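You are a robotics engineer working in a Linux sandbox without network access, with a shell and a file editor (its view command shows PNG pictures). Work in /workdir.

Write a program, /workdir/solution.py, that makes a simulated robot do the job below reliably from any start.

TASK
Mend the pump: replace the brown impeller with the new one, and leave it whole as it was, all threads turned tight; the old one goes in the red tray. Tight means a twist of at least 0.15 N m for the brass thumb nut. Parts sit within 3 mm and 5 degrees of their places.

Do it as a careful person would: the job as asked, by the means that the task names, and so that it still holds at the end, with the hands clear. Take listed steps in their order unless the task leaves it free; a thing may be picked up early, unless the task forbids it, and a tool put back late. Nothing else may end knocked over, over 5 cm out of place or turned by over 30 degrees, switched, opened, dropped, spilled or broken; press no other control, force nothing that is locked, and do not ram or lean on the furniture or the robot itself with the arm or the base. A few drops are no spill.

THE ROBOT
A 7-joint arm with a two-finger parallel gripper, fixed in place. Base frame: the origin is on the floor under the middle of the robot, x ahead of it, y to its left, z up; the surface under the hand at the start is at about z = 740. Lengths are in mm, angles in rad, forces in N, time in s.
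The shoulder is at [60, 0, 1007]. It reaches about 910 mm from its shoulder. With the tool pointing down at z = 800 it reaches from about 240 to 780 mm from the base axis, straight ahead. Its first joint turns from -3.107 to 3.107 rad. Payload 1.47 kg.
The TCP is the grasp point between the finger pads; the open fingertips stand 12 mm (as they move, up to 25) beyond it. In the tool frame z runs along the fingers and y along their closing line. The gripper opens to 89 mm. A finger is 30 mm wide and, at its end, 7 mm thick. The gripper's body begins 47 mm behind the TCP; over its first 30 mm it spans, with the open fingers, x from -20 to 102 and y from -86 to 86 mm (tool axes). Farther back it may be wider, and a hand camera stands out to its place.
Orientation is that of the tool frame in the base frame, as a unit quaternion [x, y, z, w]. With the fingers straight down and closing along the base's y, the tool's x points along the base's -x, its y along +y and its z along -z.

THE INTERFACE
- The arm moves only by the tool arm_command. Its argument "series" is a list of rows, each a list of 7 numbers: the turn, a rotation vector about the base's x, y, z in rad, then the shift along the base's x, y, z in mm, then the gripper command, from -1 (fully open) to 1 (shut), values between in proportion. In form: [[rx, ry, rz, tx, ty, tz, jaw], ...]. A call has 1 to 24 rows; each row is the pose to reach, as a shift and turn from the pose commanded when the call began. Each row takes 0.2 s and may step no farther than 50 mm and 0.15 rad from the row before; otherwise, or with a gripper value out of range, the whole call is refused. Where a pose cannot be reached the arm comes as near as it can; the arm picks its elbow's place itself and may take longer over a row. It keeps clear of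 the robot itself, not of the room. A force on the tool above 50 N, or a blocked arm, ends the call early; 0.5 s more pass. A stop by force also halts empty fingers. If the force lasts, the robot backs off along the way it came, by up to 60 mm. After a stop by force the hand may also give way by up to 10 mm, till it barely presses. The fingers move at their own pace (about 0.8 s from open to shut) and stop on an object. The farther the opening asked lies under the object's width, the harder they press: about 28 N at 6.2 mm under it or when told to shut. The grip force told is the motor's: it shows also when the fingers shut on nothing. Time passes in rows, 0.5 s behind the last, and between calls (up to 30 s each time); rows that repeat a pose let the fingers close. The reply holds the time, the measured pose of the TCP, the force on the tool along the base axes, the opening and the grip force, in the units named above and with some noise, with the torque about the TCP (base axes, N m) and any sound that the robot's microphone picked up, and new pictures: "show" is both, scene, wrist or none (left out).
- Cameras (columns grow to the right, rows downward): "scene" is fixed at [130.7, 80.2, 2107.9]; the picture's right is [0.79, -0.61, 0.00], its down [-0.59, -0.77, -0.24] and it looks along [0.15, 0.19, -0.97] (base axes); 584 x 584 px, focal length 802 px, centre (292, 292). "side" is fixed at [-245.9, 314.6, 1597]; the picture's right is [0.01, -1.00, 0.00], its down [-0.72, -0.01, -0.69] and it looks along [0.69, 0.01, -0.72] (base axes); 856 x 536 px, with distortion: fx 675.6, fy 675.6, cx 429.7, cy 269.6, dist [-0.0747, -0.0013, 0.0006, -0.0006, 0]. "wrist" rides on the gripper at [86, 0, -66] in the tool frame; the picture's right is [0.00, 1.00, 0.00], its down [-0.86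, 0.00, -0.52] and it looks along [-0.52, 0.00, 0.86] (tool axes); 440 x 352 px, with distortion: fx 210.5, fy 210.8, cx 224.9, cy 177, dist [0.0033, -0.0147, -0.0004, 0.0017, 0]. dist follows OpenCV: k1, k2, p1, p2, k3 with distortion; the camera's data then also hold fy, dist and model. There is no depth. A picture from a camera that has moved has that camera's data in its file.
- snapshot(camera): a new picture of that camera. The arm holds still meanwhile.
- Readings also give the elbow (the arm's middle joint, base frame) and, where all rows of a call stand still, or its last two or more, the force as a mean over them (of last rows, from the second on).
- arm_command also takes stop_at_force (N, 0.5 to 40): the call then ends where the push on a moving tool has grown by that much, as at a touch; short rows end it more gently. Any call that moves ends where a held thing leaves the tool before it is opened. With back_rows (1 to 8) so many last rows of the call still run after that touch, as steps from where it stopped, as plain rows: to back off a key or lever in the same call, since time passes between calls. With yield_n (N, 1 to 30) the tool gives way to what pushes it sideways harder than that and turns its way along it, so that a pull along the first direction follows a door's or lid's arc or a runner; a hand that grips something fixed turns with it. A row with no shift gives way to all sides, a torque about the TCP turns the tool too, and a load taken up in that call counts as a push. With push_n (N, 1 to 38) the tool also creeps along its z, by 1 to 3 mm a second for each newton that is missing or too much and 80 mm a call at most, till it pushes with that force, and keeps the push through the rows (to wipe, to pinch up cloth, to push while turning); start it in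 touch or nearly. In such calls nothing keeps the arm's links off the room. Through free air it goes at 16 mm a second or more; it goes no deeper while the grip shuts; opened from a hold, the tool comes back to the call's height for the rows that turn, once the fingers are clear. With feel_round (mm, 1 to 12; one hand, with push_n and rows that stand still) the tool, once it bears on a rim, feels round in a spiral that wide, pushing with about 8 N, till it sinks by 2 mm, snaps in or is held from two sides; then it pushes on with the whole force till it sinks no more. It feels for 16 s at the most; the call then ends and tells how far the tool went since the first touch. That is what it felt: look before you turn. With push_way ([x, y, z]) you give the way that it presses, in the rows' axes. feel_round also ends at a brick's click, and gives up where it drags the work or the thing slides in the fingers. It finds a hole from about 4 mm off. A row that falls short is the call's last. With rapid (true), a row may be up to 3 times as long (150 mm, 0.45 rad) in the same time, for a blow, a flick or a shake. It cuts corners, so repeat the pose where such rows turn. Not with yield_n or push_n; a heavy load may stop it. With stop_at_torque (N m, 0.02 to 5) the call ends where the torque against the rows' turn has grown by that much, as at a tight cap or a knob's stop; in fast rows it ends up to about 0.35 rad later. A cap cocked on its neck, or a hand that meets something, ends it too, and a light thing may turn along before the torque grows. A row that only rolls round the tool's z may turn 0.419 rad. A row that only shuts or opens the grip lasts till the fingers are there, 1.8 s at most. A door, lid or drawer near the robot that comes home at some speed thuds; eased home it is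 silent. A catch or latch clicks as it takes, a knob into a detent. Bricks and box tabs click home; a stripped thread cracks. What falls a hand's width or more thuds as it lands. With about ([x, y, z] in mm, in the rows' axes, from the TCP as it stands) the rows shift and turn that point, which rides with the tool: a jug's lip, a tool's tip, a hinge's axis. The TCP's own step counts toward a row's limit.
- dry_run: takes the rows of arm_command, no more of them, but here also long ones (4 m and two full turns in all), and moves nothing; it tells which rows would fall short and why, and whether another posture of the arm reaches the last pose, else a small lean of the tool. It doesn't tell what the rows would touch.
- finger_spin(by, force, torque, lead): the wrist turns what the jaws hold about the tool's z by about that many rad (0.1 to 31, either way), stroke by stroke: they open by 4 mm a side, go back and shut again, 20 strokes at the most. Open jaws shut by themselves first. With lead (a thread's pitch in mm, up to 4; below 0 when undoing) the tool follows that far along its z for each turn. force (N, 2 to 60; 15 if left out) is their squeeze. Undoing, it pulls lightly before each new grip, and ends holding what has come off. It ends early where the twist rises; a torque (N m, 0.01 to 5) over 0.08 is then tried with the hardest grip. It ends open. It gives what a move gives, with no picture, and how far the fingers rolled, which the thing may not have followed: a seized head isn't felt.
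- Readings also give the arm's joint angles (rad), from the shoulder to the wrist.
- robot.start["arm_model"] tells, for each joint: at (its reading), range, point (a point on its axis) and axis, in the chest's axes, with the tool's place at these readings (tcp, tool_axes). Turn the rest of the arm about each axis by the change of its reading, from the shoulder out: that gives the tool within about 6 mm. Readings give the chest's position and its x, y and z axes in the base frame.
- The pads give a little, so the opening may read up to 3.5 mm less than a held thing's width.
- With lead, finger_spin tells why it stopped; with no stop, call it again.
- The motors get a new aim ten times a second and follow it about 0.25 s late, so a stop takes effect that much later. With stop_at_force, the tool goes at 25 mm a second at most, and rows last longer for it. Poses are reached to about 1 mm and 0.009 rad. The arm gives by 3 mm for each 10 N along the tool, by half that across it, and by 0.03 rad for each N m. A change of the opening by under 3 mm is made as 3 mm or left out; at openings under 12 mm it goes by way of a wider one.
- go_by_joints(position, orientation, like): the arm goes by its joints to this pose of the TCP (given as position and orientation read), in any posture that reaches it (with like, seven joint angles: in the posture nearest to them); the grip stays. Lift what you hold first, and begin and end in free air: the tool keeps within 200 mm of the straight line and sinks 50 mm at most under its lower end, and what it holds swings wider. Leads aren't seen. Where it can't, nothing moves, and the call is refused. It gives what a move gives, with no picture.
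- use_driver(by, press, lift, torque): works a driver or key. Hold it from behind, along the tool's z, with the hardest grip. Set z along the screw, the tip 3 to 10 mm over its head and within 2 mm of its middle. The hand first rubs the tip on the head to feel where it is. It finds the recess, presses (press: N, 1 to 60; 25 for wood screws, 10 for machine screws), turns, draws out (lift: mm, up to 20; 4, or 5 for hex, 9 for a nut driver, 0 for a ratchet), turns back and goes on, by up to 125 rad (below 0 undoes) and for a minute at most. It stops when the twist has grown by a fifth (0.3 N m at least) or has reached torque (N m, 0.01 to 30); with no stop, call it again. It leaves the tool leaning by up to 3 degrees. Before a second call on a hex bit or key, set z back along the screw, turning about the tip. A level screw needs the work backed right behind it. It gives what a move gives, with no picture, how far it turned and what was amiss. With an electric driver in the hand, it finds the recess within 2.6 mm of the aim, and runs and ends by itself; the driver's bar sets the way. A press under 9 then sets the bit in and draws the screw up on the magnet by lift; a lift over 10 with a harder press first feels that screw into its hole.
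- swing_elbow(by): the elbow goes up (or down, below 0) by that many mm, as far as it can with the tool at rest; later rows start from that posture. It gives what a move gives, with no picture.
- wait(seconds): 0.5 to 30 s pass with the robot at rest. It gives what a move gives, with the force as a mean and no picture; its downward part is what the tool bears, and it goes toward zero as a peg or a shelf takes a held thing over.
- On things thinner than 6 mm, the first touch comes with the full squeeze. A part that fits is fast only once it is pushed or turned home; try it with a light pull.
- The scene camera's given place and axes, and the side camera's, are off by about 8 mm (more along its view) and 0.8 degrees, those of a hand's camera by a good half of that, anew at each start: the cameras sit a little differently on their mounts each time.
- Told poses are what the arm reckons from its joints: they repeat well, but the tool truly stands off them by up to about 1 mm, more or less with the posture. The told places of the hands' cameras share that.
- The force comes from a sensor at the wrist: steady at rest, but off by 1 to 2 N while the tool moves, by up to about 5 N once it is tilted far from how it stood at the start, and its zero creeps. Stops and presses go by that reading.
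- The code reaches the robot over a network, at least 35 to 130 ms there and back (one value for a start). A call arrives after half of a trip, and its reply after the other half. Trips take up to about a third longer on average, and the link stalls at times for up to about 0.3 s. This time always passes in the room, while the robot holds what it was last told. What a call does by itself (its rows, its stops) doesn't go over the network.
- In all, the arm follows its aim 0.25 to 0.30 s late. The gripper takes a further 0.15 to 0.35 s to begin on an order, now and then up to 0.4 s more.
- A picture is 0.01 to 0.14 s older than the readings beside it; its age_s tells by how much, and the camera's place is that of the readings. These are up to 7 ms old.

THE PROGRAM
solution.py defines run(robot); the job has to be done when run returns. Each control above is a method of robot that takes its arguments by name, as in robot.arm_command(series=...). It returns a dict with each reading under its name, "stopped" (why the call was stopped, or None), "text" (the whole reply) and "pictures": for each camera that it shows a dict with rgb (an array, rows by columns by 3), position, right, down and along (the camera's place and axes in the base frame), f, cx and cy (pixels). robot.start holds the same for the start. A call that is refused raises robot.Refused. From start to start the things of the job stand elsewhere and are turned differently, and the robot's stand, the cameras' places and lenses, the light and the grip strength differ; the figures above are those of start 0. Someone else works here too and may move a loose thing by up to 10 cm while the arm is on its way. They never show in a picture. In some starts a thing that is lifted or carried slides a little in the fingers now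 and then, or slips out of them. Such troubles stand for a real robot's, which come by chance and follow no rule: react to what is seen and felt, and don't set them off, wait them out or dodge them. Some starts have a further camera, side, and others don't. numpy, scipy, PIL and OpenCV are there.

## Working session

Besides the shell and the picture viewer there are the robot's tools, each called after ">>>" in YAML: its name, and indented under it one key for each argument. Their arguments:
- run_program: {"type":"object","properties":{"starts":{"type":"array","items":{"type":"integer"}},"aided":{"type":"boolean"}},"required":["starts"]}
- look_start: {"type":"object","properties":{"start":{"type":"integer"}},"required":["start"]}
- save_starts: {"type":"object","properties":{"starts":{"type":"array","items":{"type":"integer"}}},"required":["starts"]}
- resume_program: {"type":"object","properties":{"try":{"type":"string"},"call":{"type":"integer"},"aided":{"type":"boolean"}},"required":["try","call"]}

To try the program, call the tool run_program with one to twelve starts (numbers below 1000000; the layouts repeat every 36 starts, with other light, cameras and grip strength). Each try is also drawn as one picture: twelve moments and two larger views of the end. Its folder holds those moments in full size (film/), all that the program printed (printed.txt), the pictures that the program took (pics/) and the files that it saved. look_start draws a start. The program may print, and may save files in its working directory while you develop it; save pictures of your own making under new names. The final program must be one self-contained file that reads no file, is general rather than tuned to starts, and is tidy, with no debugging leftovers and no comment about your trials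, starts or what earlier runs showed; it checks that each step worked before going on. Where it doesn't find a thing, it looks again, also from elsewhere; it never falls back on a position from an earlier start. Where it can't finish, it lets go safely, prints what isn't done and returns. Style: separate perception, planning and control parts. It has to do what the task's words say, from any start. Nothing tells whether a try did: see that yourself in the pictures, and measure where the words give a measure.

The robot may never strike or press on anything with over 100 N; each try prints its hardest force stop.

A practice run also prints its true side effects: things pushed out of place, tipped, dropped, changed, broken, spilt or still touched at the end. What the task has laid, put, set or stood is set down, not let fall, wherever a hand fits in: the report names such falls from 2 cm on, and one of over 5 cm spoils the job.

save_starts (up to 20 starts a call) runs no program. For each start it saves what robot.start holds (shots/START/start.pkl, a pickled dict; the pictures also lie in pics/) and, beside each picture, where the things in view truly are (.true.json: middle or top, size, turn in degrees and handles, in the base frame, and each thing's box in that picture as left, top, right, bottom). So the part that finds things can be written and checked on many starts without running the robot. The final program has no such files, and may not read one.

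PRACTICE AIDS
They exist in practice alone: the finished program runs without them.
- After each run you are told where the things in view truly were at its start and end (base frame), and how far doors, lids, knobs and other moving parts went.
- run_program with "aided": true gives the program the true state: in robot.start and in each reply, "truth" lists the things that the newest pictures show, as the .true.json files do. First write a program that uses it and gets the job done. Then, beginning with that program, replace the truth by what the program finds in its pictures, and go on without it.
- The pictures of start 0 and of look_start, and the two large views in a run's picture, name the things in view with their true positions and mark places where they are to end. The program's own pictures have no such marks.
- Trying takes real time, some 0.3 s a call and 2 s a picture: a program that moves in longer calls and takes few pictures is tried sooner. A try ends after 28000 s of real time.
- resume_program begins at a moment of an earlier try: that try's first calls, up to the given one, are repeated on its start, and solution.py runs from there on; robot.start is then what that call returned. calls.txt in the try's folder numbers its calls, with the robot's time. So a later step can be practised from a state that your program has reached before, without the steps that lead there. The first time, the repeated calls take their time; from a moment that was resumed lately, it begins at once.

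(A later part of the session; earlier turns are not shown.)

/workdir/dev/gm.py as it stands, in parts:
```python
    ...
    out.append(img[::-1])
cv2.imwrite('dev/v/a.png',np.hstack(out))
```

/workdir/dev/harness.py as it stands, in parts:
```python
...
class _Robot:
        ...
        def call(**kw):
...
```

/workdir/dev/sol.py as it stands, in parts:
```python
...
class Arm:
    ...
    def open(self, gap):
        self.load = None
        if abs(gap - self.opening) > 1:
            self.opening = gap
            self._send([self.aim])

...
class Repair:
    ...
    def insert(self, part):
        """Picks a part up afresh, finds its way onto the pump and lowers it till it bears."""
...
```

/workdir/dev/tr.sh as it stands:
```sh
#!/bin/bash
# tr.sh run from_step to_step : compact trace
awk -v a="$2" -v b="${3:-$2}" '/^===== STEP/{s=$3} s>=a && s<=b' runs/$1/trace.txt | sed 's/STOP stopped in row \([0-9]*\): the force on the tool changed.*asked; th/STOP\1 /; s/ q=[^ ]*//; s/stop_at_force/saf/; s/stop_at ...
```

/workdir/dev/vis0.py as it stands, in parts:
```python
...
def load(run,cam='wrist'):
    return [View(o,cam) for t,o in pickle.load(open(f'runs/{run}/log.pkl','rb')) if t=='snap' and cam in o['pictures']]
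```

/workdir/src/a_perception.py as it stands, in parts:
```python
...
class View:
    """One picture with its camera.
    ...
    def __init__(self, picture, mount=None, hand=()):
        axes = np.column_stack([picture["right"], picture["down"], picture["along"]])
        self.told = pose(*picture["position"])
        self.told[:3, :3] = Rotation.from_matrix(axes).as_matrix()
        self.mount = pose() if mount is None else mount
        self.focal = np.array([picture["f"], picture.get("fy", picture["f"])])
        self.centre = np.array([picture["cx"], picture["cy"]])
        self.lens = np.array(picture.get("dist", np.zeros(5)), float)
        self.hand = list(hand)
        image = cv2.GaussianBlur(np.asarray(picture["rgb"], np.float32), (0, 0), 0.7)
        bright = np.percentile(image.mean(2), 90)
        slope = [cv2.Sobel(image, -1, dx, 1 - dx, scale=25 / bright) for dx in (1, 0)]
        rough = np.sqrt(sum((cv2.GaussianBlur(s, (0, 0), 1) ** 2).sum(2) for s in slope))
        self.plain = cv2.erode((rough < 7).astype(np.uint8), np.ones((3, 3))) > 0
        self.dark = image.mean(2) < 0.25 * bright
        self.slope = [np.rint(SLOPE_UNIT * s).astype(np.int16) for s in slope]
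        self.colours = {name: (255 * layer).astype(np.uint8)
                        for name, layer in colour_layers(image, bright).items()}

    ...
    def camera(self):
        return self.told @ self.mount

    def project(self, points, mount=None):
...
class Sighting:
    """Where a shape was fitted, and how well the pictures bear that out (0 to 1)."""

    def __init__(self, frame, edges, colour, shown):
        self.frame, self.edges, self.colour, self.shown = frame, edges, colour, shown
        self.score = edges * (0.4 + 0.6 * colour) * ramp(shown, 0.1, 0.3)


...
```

```bash
cd /workdir; grep -h END runs/023_*/trace.txt | tr '\n' ' '; echo; W=230 dev/tr.sh 023_start14 10 10 | grep -v "PIC\|^ spot \(pump\|red\|strainer\|brown\)\|settle\.\|travel.move.*n=[0-9]* p=[^ ]* r=[^ ]* F=[^ ]* Tz=[^ ]* g=[^ ]* *\({saf: 12} *\)\?$" | sed 's/{by: \([-0-9.]\{4\}\)[^}]*}/by \1/; s/ m\[[^]]*\]//' | cut -c1-190 | head -150
```

```text
END 291 real 1644s 190 MB END 489 real 2014s 190 MB END 309 real 1721s 190 MB END 288 real 1646s 184 MB END 286 real 1619s 192 MB END 288 real 1756s 184 MB END 320 real 1764s 190 MB END 477 real 2322s 189 MB END 314 real 1694s 192 MB END 287 real 1687s 190 MB 
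===== STEP 10 screw on the first nut after call 303 real 1488s
 TRUE brass thumb nut [345. 631. 878.] 115.0 0
 spot thumb nut [530.86 275.17 740.9 ] yaw=-44.8 tilt=0.0 e=1.00 c=0.84 sh=0.80 S=0.91 d=1.5
 fit pick_up [530.83 275.12 740.49] yaw=-44.8 tilt=0.0 e=0.93 c=0.92 sh=0.82 S=0.88 d [-0.03 -0.04 -0.41]
309 grasp.move t=1058.9 n=3 p=[531.4,274.6,784.1] r=44.8 F=[0.8,-0.1,-0.3] Tz=-0.01 g=34.4/0.1 {saf: 8} 
310 touch.rise t=1060.5 n=5 p=[531.1,275.0,769.8] r=44.8 F=[0.7,0.0,-0.2] Tz=-0.01 g=34.4/0.1 {saf: 5} 
311 grip.open t=1061.8 n=1 p=[531.1,274.9,769.7] r=44.8 F=[0.4,-0.3,-0.2] Tz=-0.02 g=22.9/28.1
 grasped thumb nut [-0.04 0. 29.21] 89.61
312 pick_up.rise t=1063.0 n=3 p=[530.7,274.9,785.0] r=44.8 F=[0.7,-0.1,-0.7] Tz=-0.02 g=22.9/28.2 
313 travel.move t=1064.8 n=19 p=[530.5,274.4,940.5] r=44.8 F=[0.9,0.2,-0.6] Tz=-0.01 g=10.4/0.1 STOP stopped in row 7: the held thing left the tool; the commanded pose is now the measured on
PRINT While trying to screw on the first nut: the part slipped out of the fingers.
314 recover.open t=1066.1 n=1 p=[530.0,274.4,940.3] r=44.8 F=[0.6,0.0,-0.3] Tz=-0.01 g=18.5/0.2
 TRUE brass thumb nut [530. 270. 747.] -93.0 0
 locate [529.41 270.09 739.94] yaw=-45.3 tilt=0.0 e=0.93 c=0.95 sh=0.84 S=0.90
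 locate [529.4 270.06 739.88] yaw=-45.3 tilt=0.0 e=0.93 c=0.95 sh=0.84 S=0.90
 spot thumb nut [529.39 269.98 739.94] yaw=-45.3 tilt=0.0 e=1.00 c=0.79 sh=0.80 S=0.88 d=0.1
331 pick_up.open t=1086.5 n=1 p=[486.6,227.2,936.3] r=44.6 F=[0.5,-0.2,-0.2] Tz=-0.02 g=35.5/0.1
 fit pick_up [529.53 269.86 740.45] yaw=-45.3 tilt=0.0 e=0.93 c=0.90 sh=0.82 S=0.88 d [ 0.13 -0.12 0.51]
335 grasp.move t=1095.2 n=3 p=[529.3,269.0,784.2] r=44.7 F=[0.3,0.1,-0.2] Tz=-0.01 g=35.5/0.1 {saf: 8} 
336 touch.rise t=1096.9 n=5 p=[529.3,269.3,768.8] r=44.7 F=[0.4,0.1,0.0] Tz=-0.01 g=35.5/0.0 {saf: 5} 
337 grip.open t=1098.3 n=1 p=[529.1,269.5,770.1] r=44.7 F=[0.4,0.0,0.2] Tz=-0.02 g=22.6/27.7
 grasped thumb nut [ 0.59 0. 29.64] 90.01
338 pick_up.rise t=1099.6 n=3 p=[529.7,269.6,784.8] r=44.7 F=[0.5,-0.1,-0.5] Tz=-0.02 g=22.6/28.2 
339 travel.move t=1103.4 n=19 p=[393.2,469.6,941.4] r=44.7 F=[0.3,0.1,-0.1] Tz=-0.02 g=10.4/0.0 STOP stopped in row 16: the held thing left the tool; the commanded pose is now the measured o
PRINT While trying to screw on the first nut: the part slipped out of the fingers.
340 recover.open t=1104.7 n=1 p=[393.4,469.3,941.2] r=44.7 F=[0.5,-0.1,-0.2] Tz=-0.02 g=18.5/0.1
 TRUE brass thumb nut [437. 466. 753.] 44.0 180
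 locate [436.09 465.62 743.13] yaw=-45.3 tilt=0.0 e=0.85 c=0.99 sh=0.77 S=0.85
 spot thumb nut [435.95 465.5 743.13] yaw=-45.3 tilt=0.0 e=1.00 c=0.78 sh=0.80 S=0.87 d=0.2
357 pick_up.open t=1127.2 n=1 p=[393.8,423.3,936.3] r=44.6 F=[0.4,-0.1,-0.3] Tz=-0.02 g=35.5/0.1
 fit pick_up [435.97 465.39 742.08] yaw=-45.3 tilt=0.0 e=0.83 c=0.88 sh=0.82 S=0.77 d [ 0.02 -0.11 -1.05]
361 grasp.move t=1137.4 n=3 p=[435.7,464.8,785.7] r=-35.4 F=[0.6,0.0,-0.3] Tz=-0.01 g=35.5/0.0 {saf: 8} 
362 touch.rise t=1139.1 n=5 p=[435.8,465.2,770.7] r=-35.4 F=[0.4,-0.2,-0.4] Tz=-0.02 g=35.5/0.1 {saf: 5} 
363 grip.open t=1140.3 n=1 p=[435.9,465.3,770.8] r=-35.4 F=[0.6,0.0,-0.3] Tz=-0.02 g=22.6/27.9
 grasped thumb nut [-0.01 0. 28.72] 9.96
364 pick_up.rise t=1141.6 n=3 p=[436.1,465.2,786.0] r=-35.4 F=[0.5,-0.3,-0.5] Tz=-0.01 g=22.6/27.7 
 TRUE brass thumb nut [341. 549. 923.] 123.0 180
 TRUE brass thumb nut [345. 631. 878.] 115.0 0
 TRUE brass thumb nut [423. 551. 903.] 123.0 180
 fit measure_pump [383.26 590.22 745.58] yaw=-45.0 tilt=0.1 e=0.79 c=0.99 sh=0.43 S=0.79 d [ 0.02 -0.11 -0.02]
 fit measure_held [422.51 550.75 891.61] yaw=34.6 tilt=0.1 e=0.47 c=1.00 sh=0.73 S=0.47 d [-0.18 -0.05 0.03]
 fit measure_held [422.61 550.81 891.88] yaw=34.6 tilt=0.1 e=0.49 c=1.00 sh=0.73 S=0.49 d [-0.09 0.02 0.3 ]
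 in_hand thumb nut [-0.17 -0.1 28.69] 9.96 0.11
370 insert.move t=1149.4 n=1 p=[422.9,550.7,913.1] r=45.0 F=[0.4,-0.2,-0.5] Tz=-0.01 g=22.6/28.1 
371 touch.rise t=1151.9 n=16 p=[423.1,550.9,906.1] r=45.0 F=[0.3,-1.1,-0.2] Tz=-0.01 g=22.6/27.4 {saf: 3.0} STOP9 e commanded pose now lies on the ro 
 above_seat thumb nut 6.81 [0.14 0.04]
372 leave.open t=1153.2 n=1 p=[423.1,550.9,906.1] r=45.0 F=[0.5,-0.3,-0.4] Tz=-0.01 g=35.5/0.0
373 leave.rise t=1154.8 n=5 p=[422.8,551.4,929.6] r=45.0 F=[0.4,-0.2,-0.3] Tz=-0.02 g=35.5/0.0 
 TRUE brass thumb nut [423. 550. 878.] 124.0 180
 fit measure_pump [383.23 590.31 745.56] yaw=-45.3 tilt=0.0 e=0.66 c=0.89 sh=0.45 S=0.62 d [-0.01 0. -0.04]
379 grasp.move t=1160.1 n=3 p=[422.9,550.7,921.3] r=44.8 F=[0.4,-0.3,-0.1] Tz=-0.01 g=35.5/0.0 {saf: 8} 
380 touch.rise t=1161.7 n=5 p=[422.7,550.8,905.9] r=44.8 F=[0.2,0.1,-0.3] Tz=-0.01 g=35.5/0.0 {saf: 5} 
381 grip.open t=1163.2 n=1 p=[422.9,550.8,907.3] r=44.8 F=[0.3,-0.4,2.3] Tz=-0.02 g=13.7/18.1
PRINT While trying to screw on the first nut: the fingers closed to 13.7 mm,not on the part.
382 recover.open t=1165.0 n=1 p=[422.7,550.4,905.7] r=44.8 F=[0.2,-0.1,0.0] Tz=-0.02 g=21.5/0.7
385 grasp_fitted.open t=1168.9 n=1 p=[422.2,550.5,978.4] r=44.8 F=[0.4,-0.1,-0.2] Tz=-0.02 g=35.5/0.0
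 fit measure_pump [383.28 590.2 745.58] yaw=-45.1 tilt=0.0 e=0.67 c=0.89 sh=0.45 S=0.63 d [ 0.28 0.03 -0.02]
391 grasp.move t=1174.0 n=3 p=[422.8,550.3,919.8] r=44.8 F=[0.2,-0.2,-0.2] Tz=-0.01 g=35.5/0.0 {saf: 8} 
392 touch.rise t=1175.6 n=5 p=[423.0,550.7,905.2] r=44.8 F=[0.3,-0.1,-0.3] Tz=-0.01 g=35.5/0.1 {saf: 5} 
393 grip.open t=1177.1 n=1 p=[423.0,550.7,905.3] r=44.8 F=[0.4,-0.1,-0.1] Tz=-0.01 g=21.8/27.7
 grasped thumb nut [-0.21 0. 28.7 ] 89.84
394 screw_on.screw t=1246.8 n=0 p=[424.1,550.0,904.3] r=-115.5 tl=0.8 F=[0.3,-0.3,-0.3] Tz=-0.01 g=32.6/0.1 by 31.0 | fingers rolled: 18.5 | strokes: 7
395 screw_on.screw t=1308.9 n=0 p=[423.1,549.8,903.7] r=-106.3 tl=0.9 F=[0.7,-0.2,-0.4] Tz=-0.02 g=34.4/0.0 by 31.0 | fingers rolled: 15.533 | strokes: 6
396 screw_on.screw t=1371.1 n=0 p=[422.7,548.8,904.0] r=-106.4 tl=0.6 F=[0.4,-0.4,-0.5] Tz=-0.02 g=34.4/0.0 by 22.5 | fingers rolled: 15.708 | strokes: 6
397 screw_on.screw t=1408.8 n=0 p=[424.1,549.5,904.3] r=43.1 tl=0.8 F=[0.4,-0.4,-0.5] Tz=-0.02 g=34.4/0.0 by 6.80 | fingers rolled: 6.807 | strokes: 4
398 screw_on.open t=1409.7 n=1 p=[424.1,549.5,904.3] r=43.1 tl=0.8 F=[0.4,-0.5,-0.5] Tz=-0.01 g=34.4/0.2
 fit measure_pump [383.4 589.78 745.47] yaw=-45.4 tilt=0.1 e=0.68 c=0.93 sh=0.45 S=0.65 d [ 0.18 0. -0.13]
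406 grasp.move t=1417.1 n=3 p=[422.6,549.8,917.2] r=44.7 F=[0.4,-0.5,-0.5] Tz=-0.02 g=34.4/0.0 {saf: 8} 
407 touch.rise t=1418.7 n=5 p=[423.0,549.9,902.4] r=44.7 F=[0.4,-0.5,-0.4] Tz=-0.02 g=34.4/0.1 {saf: 5} 
408 grip.open t=1419.9 n=1 p=[423.1,549.9,902.5] r=44.7 F=[0.5,-0.6,-0.1] Tz=-0.02 g=22.6/27.8
 grasped thumb nut [-0.13 0. 28.9 ] 90.04
409 unscrew.screw t=1428.6 n=0 p=[423.8,550.8,908.0] r=-135.4 F=[0.3,-0.4,-0.8] Tz=-0.02 g=22.6/27.7 by -31. STOP it has come off its thread and is still held fingers rolled: -3.142 | stroke
410 free.rise t=1431.1 n=9 p=[423.9,550.4,920.4] r=-135.4 F=[0.2,-0.5,-0.8] Tz=-0.02 g=22.6/27.9 {saf: 40} 
PRINT While trying to screw on the first nut: a thumb nut does not run down its thread.
 parking thumb nut (array([471.97,447.98,742.6 ]),-45)
 TRUE brass thumb nut [472. 449. 915.] 119.0 180
 parking thumb nut (array([471.97,447.98,742.6 ]),-45)
420 touch.rise t=1452.4 n=22 p=[472.1,448.5,778.9] r=44.7 F=[0.5,-0.3,-0.1] Tz=-0.02 g=21.8/27.4 {saf: 2.5} STOP11 e commanded pose now lies on the r 
421 set_down.open t=1453.7 n=1 p=[472.1,448.4,778.8] r=44.7 F=[0.2,-0.5,-0.3] Tz=-0.02 g=35.5/0.1
422 set_down.rise t=1454.9 n=3 p=[472.1,448.6,806.7] r=44.7 F=[0.6,-0.2,-0.2] Tz=-0.02 g=35.5/0.1 
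 TRUE brass thumb nut [345. 630. 878.] 115.0 0
 TRUE brass thumb nut [472. 449. 753.] 119.0 180
 spot thumb nut [472.26 448.85 750. ] yaw=-45.4 tilt=0.0 e=1.00 c=0.68 sh=0.80 S=0.81 d=0.5
 fit pick_up [471.96 448.66 742.33] yaw=-45.4 tilt=0.0 e=0.83 c=0.84 sh=0.82 S=0.75 d [-0.3 -0.19 -7.66]
428 grasp.move t=1465.5 n=4 p=[472.1,448.9,785.9] r=44.7 F=[0.5,-0.4,-0.2] Tz=-0.02 g=35.5/0.1 {saf: 8} 
429 touch.rise t=1467.1 n=5 p=[472.3,449.1,771.7] r=44.7 F=[0.5,-0.5,-0.3] Tz=-0.02 g=35.5/0.0 {saf: 5} 
430 grip.open t=1468.4 n=1 p=[472.1,449.2,771.4] r=44.7 F=[0.4,-0.5,-0.3] Tz=-0.01 g=21.8/27.9
 grasped thumb nut [-0.46 0. 29.07] 90.04
431 pick_up.rise t=1469.6 n=3 p=[471.5,449.0,786.2] r=44.7 F=[0.5,-0.4,-0.5] Tz=-0.02 g=21.8/27.5 
432 travel.move t=1471.0 n=13 p=[470.9,448.1,892.2] r=44.7 F=[0.5,-0.4,-0.4] Tz=-0.02 g=11.5/0.1 STOP stopped in row 5: the held thing left the tool; the commanded pose is now the measured o
PRINT While trying to screw on the first nut: the part slipped out of the fingers.
433 recover.open t=1472.3 n=1 p=[471.1,448.3,892.5] r=44.7 F=[0.6,-0.1,-0.2] Tz=-0.01 g=19.6/0.0
 TRUE brass thumb nut [478. 448. 753.] 125.0 180
 locate [477.65 447.54 742.1 ] yaw=-45.4 tilt=0.0 e=0.88 c=0.89 sh=0.83 S=0.82
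 spot thumb nut [477.77 447.58 742.1 ] yaw=-45.4 tilt=0.0 e=1.00 c=0.65 sh=0.80 S=0.79 d=0.1
450 pick_up.open t=1492.8 n=1 p=[434.6,405.3,937.1] r=44.4 F=[0.6,-0.5,-0.4] Tz=-0.02 g=35.5/0.0
 fit pick_up [477.98 447.41 742.3 ] yaw=-45.4 tilt=0.0 e=0.81 c=0.82 sh=0.82 S=0.72 d [ 0.21 -0.18 0.2 ]
454 grasp.move t=1501.3 n=3 p=[478.1,447.2,786.3] r=44.4 F=[0.4,-0.4,-0.3] Tz=-0.02 g=35.5/0.0 {saf: 8} 
455 touch.rise t=1502.9 n=5 p=[477.7,447.0,771.2] r=44.4 F=[0.6,-0.4,0.1] Tz=-0.02 g=35.5/0.1 {saf: 5} 
456 grip.open t=1504.3 n=1 p=[477.7,447.0,771.3] r=44.4 F=[0.6,-0.3,0.1] Tz=-0.02 g=22.9/28.5
 grasped thumb nut [ 0.43 0. 29. ] 89.79
457 pick_up.rise t=1505.6 n=3 p=[478.0,447.5,786.0] r=44.4 F=[0.7,-0.3,-0.4] Tz=-0.03 g=22.9/28.0 
 TRUE brass thumb nut [341. 548. 922.] 125.0 180
 TRUE brass thumb nut [345. 630. 878.] 115.0 0
 TRUE brass thumb nut [423. 551. 902.] 126.0 180
 fit measure_pump [383.26 589.8 745.48] yaw=-45.2 tilt=0.1 e=0.83 c=0.99 sh=0.43 S=0.83 d [-0.2 -0.35 -0.12]
 fit measure_held [423.15 550.66 891.66] yaw=-44.9 tilt=0.0 e=0.44 c=1.00 sh=0.77 S=0.44 d [ 0.1 0.23 -0.04]
 fit measure_held [423.06 550.59 891.41] yaw=-44.9 tilt=0.0 e=0.46 c=1.00 sh=0.77 S=0.46 d [-0. 0.17 -0.29]
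 in_hand thumb nut [ 0.66 -0.1 29.04] 89.79 0.11
463 insert.move t=1512.7 n=1 p=[422.2,549.7,913.0] r=44.9 F=[0.5,-0.2,-0.5] Tz=-0.02 g=22.9/27.6 
464 touch.rise t=1516.6 n=16 p=[422.4,549.7,896.9] r=44.9 F=[0.6,-0.3,-0.3] Tz=-0.02 g=22.9/27.5 {saf: 3.0} 
 above_seat thumb nut -2.74 [ 0.11 -0.06]
465 leave.open t=1517.8 n=1 p=[422.4,549.7,896.9] r=44.9 F=[0.5,-0.2,-0.1] Tz=-0.01 g=35.5/0.1
466 leave.rise t=1519.5 n=5 p=[422.3,549.6,919.5] r=44.9 F=[0.3,-0.4,-0.4] Tz=-0.02 g=35.5/0.1 
 TRUE brass thumb nut [423. 551. 878.] 125.0 180
 fit measure_pump [383.36 589.78 745.62] yaw=-45.4 tilt=0.1 e=0.67 c=0.88 sh=0.45 S=0.62 d [-0.19 0.05 0.02]
472 grasp.move t=1524.8 n=3 p=[423.2,550.0,920.2] r=44.9 F=[0.5,-0.2,-0.1] Tz=-0.02 g=35.5/0.1 {saf: 8} 
473 touch.rise t=1526.4 n=5 p=[423.0,550.3,905.3] r=44.9 F=[0.2,-0.3,-0.3] Tz=-0.02 g=35.5/0.0 {saf: 5} 
474 grip.open t=1528.6 n=1 p=[423.0,550.1,907.0] r=44.7 F=[2.1,1.9,1.7] Tz=-0.02 g=12.9/15.8
PRINT While trying to screw on the first nut: the fingers closed to 12.9 mm,not on the part.
475 recover.open t=1529.8 n=1 p=[423.0,550.3,906.8] r=44.7 F=[0.4,0.2,2.0] Tz=-0.02 g=20.4/0.2
478 grasp_fitted.open t=1533.7 n=1 p=[422.7,549.9,978.7] r=44.6 F=[0.3,-0.2,-0.4] Tz=-0.02 g=35.5/0.2
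 fit measure_pump [383.19 589.88 745.53] yaw=-45.2 tilt=0.1 e=0.67 c=0.89 sh=0.45 S=0.63 d [-0.2 0.21 -0.07]
484 grasp.move t=1538.7 n=3 p=[422.8,550.9,920.2] r=44.7 F=[0.5,-0.1,-0.1] Tz=-0.03 g=35.5/0.1 {saf: 8} 
485 touch.rise t=1540.3 n=5 p=[423.3,550.7,905.5] r=44.6 F=[0.4,-0.3,-0.2] Tz=-0.01 g=35.5/0.1 {saf: 5} 
486 grip.open t=1542.1 n=1 p=[423.6,550.5,907.3] r=44.7 F=[1.3,0.8,2.7] Tz=-0.02 g=12.9/18.0
PRINT While trying to screw on the first nut: the fingers closed to 12.9 mm,not on the part.
PRINT Not done: screw on the first nut; put the pump back in its place; press on the strainer; see that the brown impeller is in the red tray
```

```bash
cd /workdir && cat > dev/crop.py <<'E'
# crop.py RUN name call[,call..] [half_mm] : crops around the true place of a thing
import sys,pickle,numpy as np,cv2
sys.path.insert(0,'dev'); import sol as S
L,F=pickle.load(open(f'runs/{sys.argv[1]}/log.pkl','rb')); mount=F[-1][4]; half=float(sys.argv[4]) if len(sys.argv)>4 else 25; out=[]
calls=[int(x) for x in sys.argv[3].split(',')]
for c in calls:
    n,w,o=min((l for l in L if 'wrist' in l[2]['pictures']),key=lambda l:abs(l[0]-c)); v=S.View(o['pictures']['wrist'],mount)
    xs=[x for x in o['truth'] if sys.argv[2] in x['name'] and 'centre' in x]
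    x=min(xs,key=lambda x:np.linalg.norm(np.array(x['centre'])-o['position'])); p=np.array(x['centre']); px=v.project(p); r=half*v.focal[0]/((p-v.camera[:3,3])@v.camera[:3,2])
    M=np.array([[150/r,0,150-px[0]*150/r],[0,150/r,150-px[1]*150/r]]); im=cv2.warpAffine(np.asarray(o['pictures']['wrist']['rgb'])[...,::-1],M,(300,300),flags=cv2.INTER_CUBIC)
    cv2.putText(im,f"{n} tilt {x.get('tilt')}",(4,14),0,.5,(0,255,0),1); out.append(im)
while len(out)%5 and len(out)>5: out.append(out[0]*0)
cv2.imwrite('dev/v/a.png',np.vstack([np.hstack(out[i:i+5]) for i in range(0,len(out),5)]))
E
python3 dev/crop.py 023_start14 brass 305,308,334,356,360,366,369,378,427,462; W=230 dev/tr.sh 023_start19 9 9 | grep -v "PIC\|^ spot \(pump\|red\|strainer\|brown\)\|settle\.\|travel.move" | sed 's/{by: \([-0-9.]\{4\}\)[^}]*}/by \1/; s/ m\[[^]]*\]//' | cut -c1-170 | head -60
```

```text
===== STEP 9 screw on the second nut after call 189 real 1020s
 TRUE grey pump cover [357. 500. 878.] -45.0 0
 spot thumb nut [521.42 221.49 740.3 ] yaw=-45.4 tilt=0.0 e=0.93 c=0.92 sh=0.84 S=0.88 d=0.6
 spot thumb nut [644.75 325.13 739.3 ] yaw=-45.1 tilt=0.0 e=0.99 c=0.49 sh=0.82 S=0.69 d=1.1
192 pick_up.open t=687.4 n=1 p=[602.0,283.7,936.6] r=45.0 F=[0.5,0.6,0.1] Tz=0.02 g=36.0/0.1
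 fit pick_up [644.51 325.45 740.17] yaw=-45.1 tilt=0.0 e=0.92 c=0.74 sh=0.81 S=0.77 d [-0.25 0.32 0.87]
196 grasp.move t=695.9 n=3 p=[644.7,325.1,783.9] r=45.0 F=[0.3,1.1,0.3] Tz=0.02 g=36.0/0.1 {saf: 8} 
197 touch.rise t=697.5 n=5 p=[644.6,325.4,769.1] r=45.0 F=[0.2,0.5,0.2] Tz=0.01 g=36.0/0.0 {saf: 5} 
198 grip.open t=698.9 n=1 p=[644.6,325.5,769.1] r=45.0 F=[0.2,0.3,0.1] Tz=0.01 g=10.8/0.2
PRINT While trying to screw on the second nut: the fingers closed to 10.8 mm,not on the part.
199 recover.open t=700.1 n=1 p=[644.6,325.5,769.1] r=45.0 F=[0.4,0.5,0.1] Tz=0.01 g=18.8/0.1
 TRUE brass thumb nut [704. 402. 747.] 129.0 0
 spot thumb nut [521.23 221.81 740.3 ] yaw=-45.4 tilt=0.0 e=0.92 c=0.93 sh=0.84 S=0.88 d=0.3
 spot thumb nut None 
 spot thumb nut [521.37 222.01 740.3 ] yaw=-45.4 tilt=0.0 e=0.90 c=0.90 sh=0.86 S=0.85 d=0.2
 spot thumb nut None 
 spot thumb nut [521.13 221.85 740.3 ] yaw=-45.4 tilt=0.0 e=0.91 c=1.00 sh=0.84 S=0.91 d=0.2
 spot thumb nut [703.96 402.01 739.53] yaw=-45.1 tilt=0.0 e=0.97 c=1.00 sh=0.45 S=0.97 d=96.9
 locate [520.81 221.77 739.55] yaw=-45.1 tilt=0.0 e=0.93 c=0.99 sh=0.77 S=0.93
 locate [702.63 402.05 741.14] yaw=-45.1 tilt=0.0 e=0.81 c=0.98 sh=0.85 S=0.80
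 locate [695.4 402.24 739.92] yaw=-45.1 tilt=0.0 e=0.52 c=0.91 sh=0.85 S=0.49
 spot thumb nut [520.73 221.93 739.45] yaw=-45.4 tilt=0.0 e=0.87 c=0.39 sh=0.86 S=0.56 d=0.5
 spot thumb nut [703.94 402.08 741.14] yaw=-45.1 tilt=0.0 e=1.00 c=0.60 sh=0.80 S=0.76 d=1.3
222 pick_up.open t=728.9 n=1 p=[650.5,354.6,936.1] r=45.0 F=[0.0,0.4,0.2] Tz=0.02 g=36.0/0.0
 fit pick_up [703.97 401.91 739.42] yaw=-45.1 tilt=0.0 e=0.88 c=0.80 sh=0.82 S=0.77 d [ 0.04 -0.17 -1.72]
226 grasp.move t=737.9 n=3 p=[703.8,402.2,784.0] r=32.2 tl=12.7 F=[0.4,0.3,0.0] Tz=0.02 g=36.0/0.1 {saf: 8} 
227 touch.rise t=739.3 n=4 p=[703.8,402.2,771.0] r=32.2 tl=12.5 F=[0.2,0.7,0.3] Tz=0.01 g=36.0/0.2 {saf: 5} 
228 grip.open t=740.7 n=1 p=[703.7,402.3,771.1] r=32.2 tl=12.7 F=[0.1,0.5,0.5] Tz=0.02 g=22.8/27.8
 grasped thumb nut [-6.93 0. 30.91] 77.67
229 pick_up.rise t=741.8 n=3 p=[703.8,402.1,785.9] r=32.2 tl=12.5 F=[0.1,0.8,0.0] Tz=0.0 g=22.8/28.4 
 TRUE brass thumb nut [311. 454. 920.] 141.0 13
 TRUE brass thumb nut [317. 539. 899.] 142.0 0
 TRUE brass thumb nut [521. 222. 747.] 134.0 0
 fit measure_pump [357.06 499.21 745.57] yaw=-45.3 tilt=0.1 e=0.84 c=0.92 sh=0.35 S=0.80 d [ 0.24 -0.1 -0.03]
 fit measure_held [316.87 538.52 891.1 ] yaw=-32.2 tilt=0.2 e=0.56 c=1.00 sh=0.75 S=0.56 d [-0.24 -0.34 -0.02]
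 fit measure_held [316.68 538.34 891.24] yaw=-32.2 tilt=0.2 e=0.62 c=1.00 sh=0.75 S=0.62 d [-0.43 -0.52 0.12]
 in_hand thumb nut [-7.34 0.06 30.84] 77.67 12.68
235 insert.move t=750.0 n=1 p=[318.0,539.6,915.5] r=44.7 tl=12.8 F=[-0.2,0.5,0.0] Tz=0.01 g=22.8/27.8 
236 touch.rise t=752.4 n=16 p=[317.7,538.9,907.8] r=44.7 tl=12.7 F=[0.0,0.0,0.2] Tz=0.03 g=22.8/27.8 {saf: 3.0} STOP9 e commanded pose now lies on the ro 
 above_seat thumb nut 5.5 [-0.09 -0.69]
237 leave.open t=753.6 n=1 p=[317.7,538.9,907.8] r=44.7 tl=12.7 F=[0.1,0.2,0.2] Tz=0.01 g=35.6/0.1
238 leave.rise t=755.2 n=5 p=[317.8,539.3,931.3] r=44.7 tl=12.8 F=[-0.4,0.5,-0.3] Tz=0.0 g=35.6/0.1 
 TRUE brass thumb nut [318. 540. 884.] 142.0 0
 fit measure_pump [357.17 498.86 745.59] yaw=-45.1 tilt=0.0 e=0.81 c=0.97 sh=0.43 S=0.79 d [ 0.03 -0.3 -0.01]
244 grasp.move t=760.0 n=3 p=[318.2,539.1,920.6] r=44.7 F=[0.2,0.5,0.4] Tz=0.03 g=35.6/0.1 {saf: 8} 
245 touch.rise t=761.6 n=5 p=[317.3,538.9,905.6] r=44.7 F=[-0.4,0.4,0.3] Tz=0.03 g=35.6/0.0 {saf: 5} 
246 grip.open t=762.8 n=1 p=[317.4,538.7,905.4] r=44.7 F=[0.1,-0.1,0.3] Tz=0.02 g=22.8/27.7
 grasped thumb nut [ 0.16 0. 28.8 ] 89.75
247 screw_on.screw t=825.8 n=0 p=[318.6,538.8,902.5] r=-113.9 tl=0.8 F=[0.6,0.2,0.1] Tz=0.02 g=34.8/0.0 by 31.0 | fingers rolled: 18.5 | strokes: 7
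248 screw_on.screw t=887.3 n=0 p=[318.4,539.8,899.9] r=-94.3 tl=1.1 F=[0.3,0.0,-0.2] Tz=0.02 g=34.4/0.1 by 31.0 | fingers rolled: 15.359 | strokes: 6
249 screw_on.screw t=934.0 n=0 p=[318.0,539.8,899.4] r=75.0 F=[0.7,-0.1,-0.2] Tz=0.03 g=34.8/0.2 by 22.6 STOP the twist at the wrist rose to the torque asked for m[0.53,-
250 screw_on.open t=934.7 n=1 p=[318.0,539.8,899.4] r=75.0 F=[0.6,-0.1,-0.1] Tz=0.03 g=34.8/0.1
```

View /workdir/dev/v/a.png

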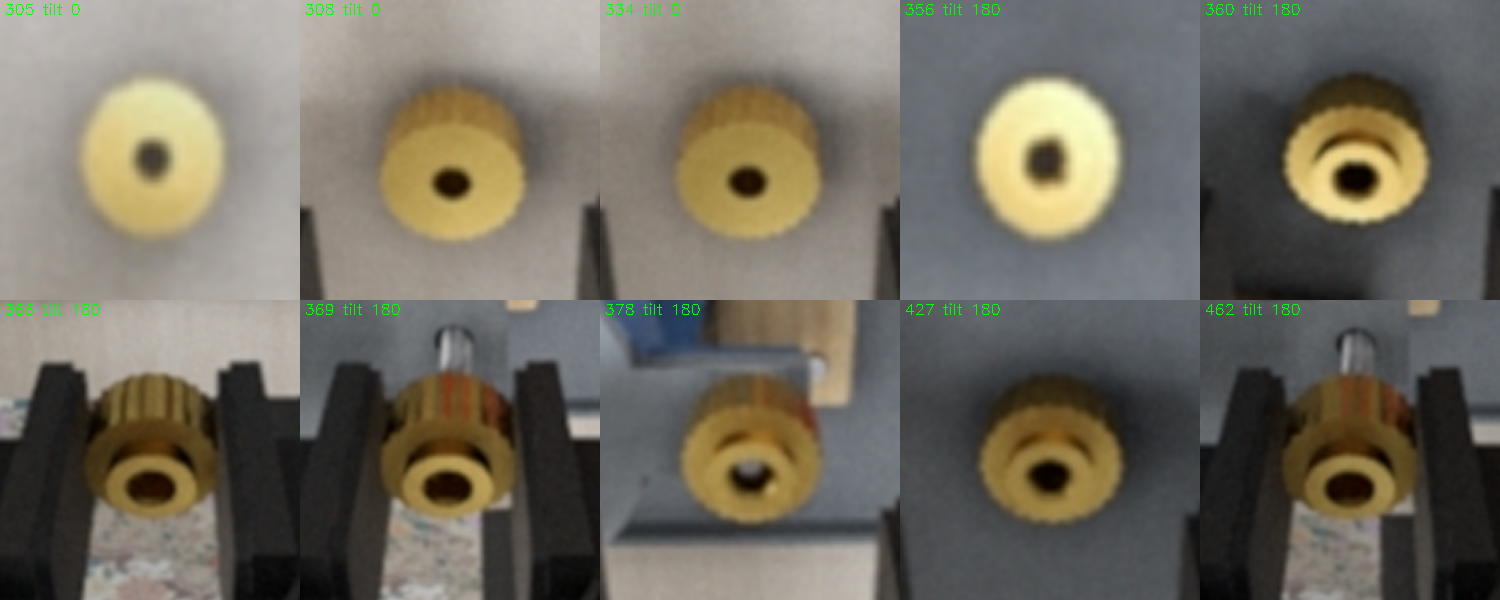

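```bash
cd /workdir && for s in 20 14; do W=170 dev/tr.sh 023_start$s 2 2 | grep "TRUE\|STOP.*left\|locate\|grasped\|fit pick" | head -20; done; W=170 dev/tr.sh 023_start20 12 12 | grep "TRUE\|STOP.*left\|PRINT\|fit measure_held\|fit pick" | head -24;  W=170 dev/tr.sh 023_start20 12 12 | tail -22 | grep "TRUE\|STOP"; grep -n "PIC" runs/023_start20/trace.txt | awk '{print $1}' | cut -d: -f2 | tr '\n' ' '
```

```text
 grasped strainer [-0.18 0. 32.5 ] 90.22
45 travel.move t=86.8 n=18 p=[659.0,165.0,943.6] r=45.1 F=[-0.1,-0.1,-0.3] Tz=0.01 g=40.0/0.0 STOP stopped in row 18: the held thing left the tool; the commanded pose is 
 TRUE black strainer [622. 201. 756.] -175.0 180
 TRUE brown impeller [428. 569. 866.] -45.0 0
 locate [621.83 199.66 739.14] yaw=-45.0 tilt=0.0 e=0.96 c=1.00 sh=0.75 S=0.96
 locate [621.84 199.68 739.18] yaw=-45.0 tilt=0.0 e=0.96 c=1.00 sh=0.75 S=0.96
 locate [624.27 213.32 745.97] yaw=-45.0 tilt=0.0 e=0.46 c=0.87 sh=0.72 S=0.42
 fit pick_up [622.16 200.64 741.21] yaw=-45.0 tilt=0.0 e=0.99 c=1.00 sh=0.67 S=0.99 d [0.04 0.03 2.08]
 grasped strainer [ 0.38 0. 31.69] 89.97
 TRUE black strainer [172. 657. 926.] -175.0 180
 grasped strainer [-0.14 0. 31.3 ] 90.17
 TRUE black strainer [540. 257. 928.] -45.0 0
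48 travel.move t=89.2 n=24 p=[539.9,256.0,917.2] r=45.0 F=[-0.1,-0.1,0.3] Tz=0.0 g=39.2/0.0 {saf: 12} STOP stopped in row 5: the held thing left the tool; the commanded p
 TRUE black strainer [520. 291. 756.] 162.0 180
 TRUE brown impeller [392. 605. 866.] -45.0 0
 locate [519.04 290.2 739.88] yaw=-45.0 tilt=0.0 e=0.93 c=1.00 sh=0.73 S=0.93
 fit pick_up [519.36 290.43 741.04] yaw=-45.0 tilt=0.0 e=0.97 c=1.00 sh=0.61 S=0.97 d [ 0.08 -0.1 1.16]
 grasped strainer [ 0.4 0. 31.86] 89.96
 TRUE black strainer [120. 665. 926.] 162.0 180
 TRUE brass thumb nut [468. 531. 878.] -63.0 0
 TRUE black strainer [199. 713. 756.] -170.0 180
 fit pick_up [171.54 657.48 741.34] yaw=-45.0 tilt=0.0 e=0.53 c=0.50 sh=0.67 S=0.37 d [0.01 0.01 0.23]
PRINT While trying to press on the strainer: the strainer is not where it was.
 fit pick_up [198.88 712.99 741.03] yaw=-45.0 tilt=0.0 e=0.95 c=1.00 sh=0.66 S=0.95 d [-0.1 -0.12 -0.58]
 TRUE black strainer [385. 527. 926.] 153.0 175
 TRUE black strainer [428. 571. 914.] 152.0 180
 fit measure_held [427.69 570.54 898.93] yaw=-79.3 tilt=0.1 e=0.86 c=1.00 sh=0.65 S=0.86 d [-0.23 0. -0.01]
 fit measure_held [427.62 570.45 898.83] yaw=-79.3 tilt=0.1 e=0.86 c=1.00 sh=0.65 S=0.86 d [-0.3 -0.09 -0.1 ]
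PRINT While trying to press on the strainer: the strainer did not find its way.
 TRUE black strainer [175. 656. 931.] 150.0 176
 TRUE black strainer [176. 657. 756.] 150.0 180
 fit pick_up [175.12 657.08 741.42] yaw=-79.3 tilt=0.0 e=0.98 c=1.00 sh=0.66 S=0.98 d [-0.13 0.11 4.19]
 TRUE black strainer [386. 528. 926.] 150.0 180
 TRUE black strainer [428. 570. 914.] 150.0 180
 fit measure_held [428.05 570.01 899.9 ] yaw=-79.3 tilt=0.1 e=0.77 c=1.00 sh=0.66 S=0.77 d [-0.07 -0.05 -0.12]
 fit measure_held [427.56 569.55 899.31] yaw=-79.3 tilt=0.1 e=0.77 c=1.00 sh=0.66 S=0.77 d [-0.57 -0.51 -0.71]
PRINT While trying to press on the strainer: the strainer did not find its way.
 TRUE black strainer [171. 653. 927.] 150.0 179
 fit pick_up [170.91 653.09 740.76] yaw=-79.2 tilt=0.0 e=0.97 c=1.00 sh=0.66 S=0.97 d [-0.06 -0. -0.64]
 fit measure_held [428.14 571.23 900.11] yaw=-79.2 tilt=0.0 e=0.85 c=1.00 sh=0.61 S=0.85 d [-0.02 -0.22 -0.05]
 fit measure_held [427.89 571.03 899.77] yaw=-79.2 tilt=0.0 e=0.86 c=1.00 sh=0.61 S=0.86 d [-0.27 -0.42 -0.39]
PRINT While trying to press on the strainer: the strainer did not find its way.
 TRUE black strainer [168. 657. 932.] 150.0 180
463 touch.rise t=1497.4 n=24 p=[427.4,570.7,922.9] r=44.6 F=[1.1,0.6,1.4] Tz=0.02 g=49.9/28.2 {saf: 3.0} STOP5 e commanded pose now lies on the ro 
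465 touch.rise t=1499.7 n=24 p=[427.3,571.6,923.0] r=44.6 F=[1.0,0.6,1.4] Tz=0.02 g=49.9/28.2 {saf: 3.0} STOP5 e commanded pose now lies on the ro 
467 touch.rise t=1502.0 n=24 p=[428.0,572.7,923.0] r=44.6 F=[1.0,0.2,1.3] Tz=0.01 g=49.9/27.7 {saf: 3.0} STOP5 e commanded pose now lies on the ro 
469 touch.rise t=1504.3 n=24 p=[429.2,571.8,922.9] r=44.6 F=[1.1,0.6,1.4] Tz=0.02 g=49.9/28.1 {saf: 3.0} STOP5 e commanded pose now lies on the ro 
474 travel.move t=1527.9 n=10 p=[168.2,656.5,942.8] r=44.5 F=[1.0,0.7,1.0] Tz=0.03 g=39.7/0.1 STOP stopped in row 10: the held thing left the tool; the commanded pose is 
1 2 5 7 9 11 13 15 17 24 26 28 30 32 34 37 40 50 52 54 56 58 60 62 66 73 82 85 98 106 109 122 131 134 140 148 151 157 164 166 168 171 177 180 197 201 207 210 216 220 226 229 235 238 249 252 258 261 267 270 281 285 290 292 296 302 305 323 331 334 340 343 361 369 372 378 381 399 407 410 416 419 437 445 448 454 457 
```

```bash
cd /workdir && python3 dev/crop.py 023_start20 strainer 17,40,62,66,73 45 && cp dev/v/a.png dev/v/b.png && python3 dev/crop.py 023_start20 strainer 331,334,340,343,369 45 && cp dev/v/a.png dev/v/c.png && python3 dev/crop.py 023_start17 strainer 17,37,40,44,53 45 && cp dev/v/a.png dev/v/d.png && python3 dev/crop.py 022_start11 "new imp" 114,116,114,116,114 45 && python3 -c "
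import cv2,numpy as np
a=np.vstack([cv2.imread(f'dev/v/{k}.png') for k in 'bcda']); cv2.imwrite('dev/v/a.png',(255*(a/255.)**0.6).astype('uint8'))"
```

```text
Traceback (most recent call last):
  File "/workdir/dev/crop.py", line 9, in <module>
    x=min(xs,key=lambda x:np.linalg.norm(np.array(x['centre'])-o['position'])); p=np.array(x['centre']); px=v.project(p); r=half*v.focal[0]/((p-v.camera[:3,3])@v.camera[:3,2])
ValueError: min() iterable argument is empty
```

View /workdir/dev/v/a.png

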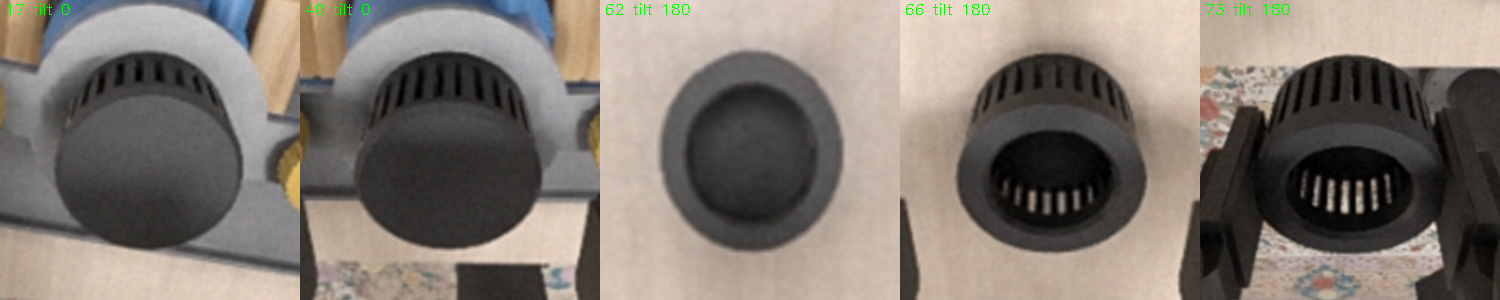

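```bash
cd /workdir && python3 dev/crop.py 022_start11 "new imp" 114,108,106 45 && cp dev/v/a.png dev/v/b.png && python3 - <<'E'
import pickle,cv2,numpy as np,glob
L,F=pickle.load(open('runs/022_start11/log.pkl','rb'))
w=[o for n,_,o in L if n==114][0]['pictures']['wrist']['rgb'][...,::-1]
b=cv2.imread('dev/v/b.png')
ims=[]
for s in (0,5,9,12,20,30):
    st=pickle.load(open(f'shots/{s}/start.pkl','rb'))
    if 'side' in st['pictures']:
        import sys; sys.path.insert(0,'dev'); import sol as S
        v=S.View(st['pictures']['side']); px=v.project(np.array(st['position'])+(0,0,60)); r=70
        M=np.array([[150/r,0,150-px[0]*150/r],[0,150/r,150-px[1]*150/r]]); ims.append(cv2.warpAffine(np.asarray(st['pictures']['side']['rgb'])[...,::-1],M,(300,300),flags=cv2.INTER_CUBIC))
top=np.hstack([b,cv2.resize(w,(375,300))]); bot=np.zeros_like(top); x=np.hstack(ims)[:,:top.shape[1]]; bot[:,:x.shape[1]]=x
cv2.imwrite('dev/v/a.png',np.vstack([top,bot]))
E
```

```text
(no output)
```

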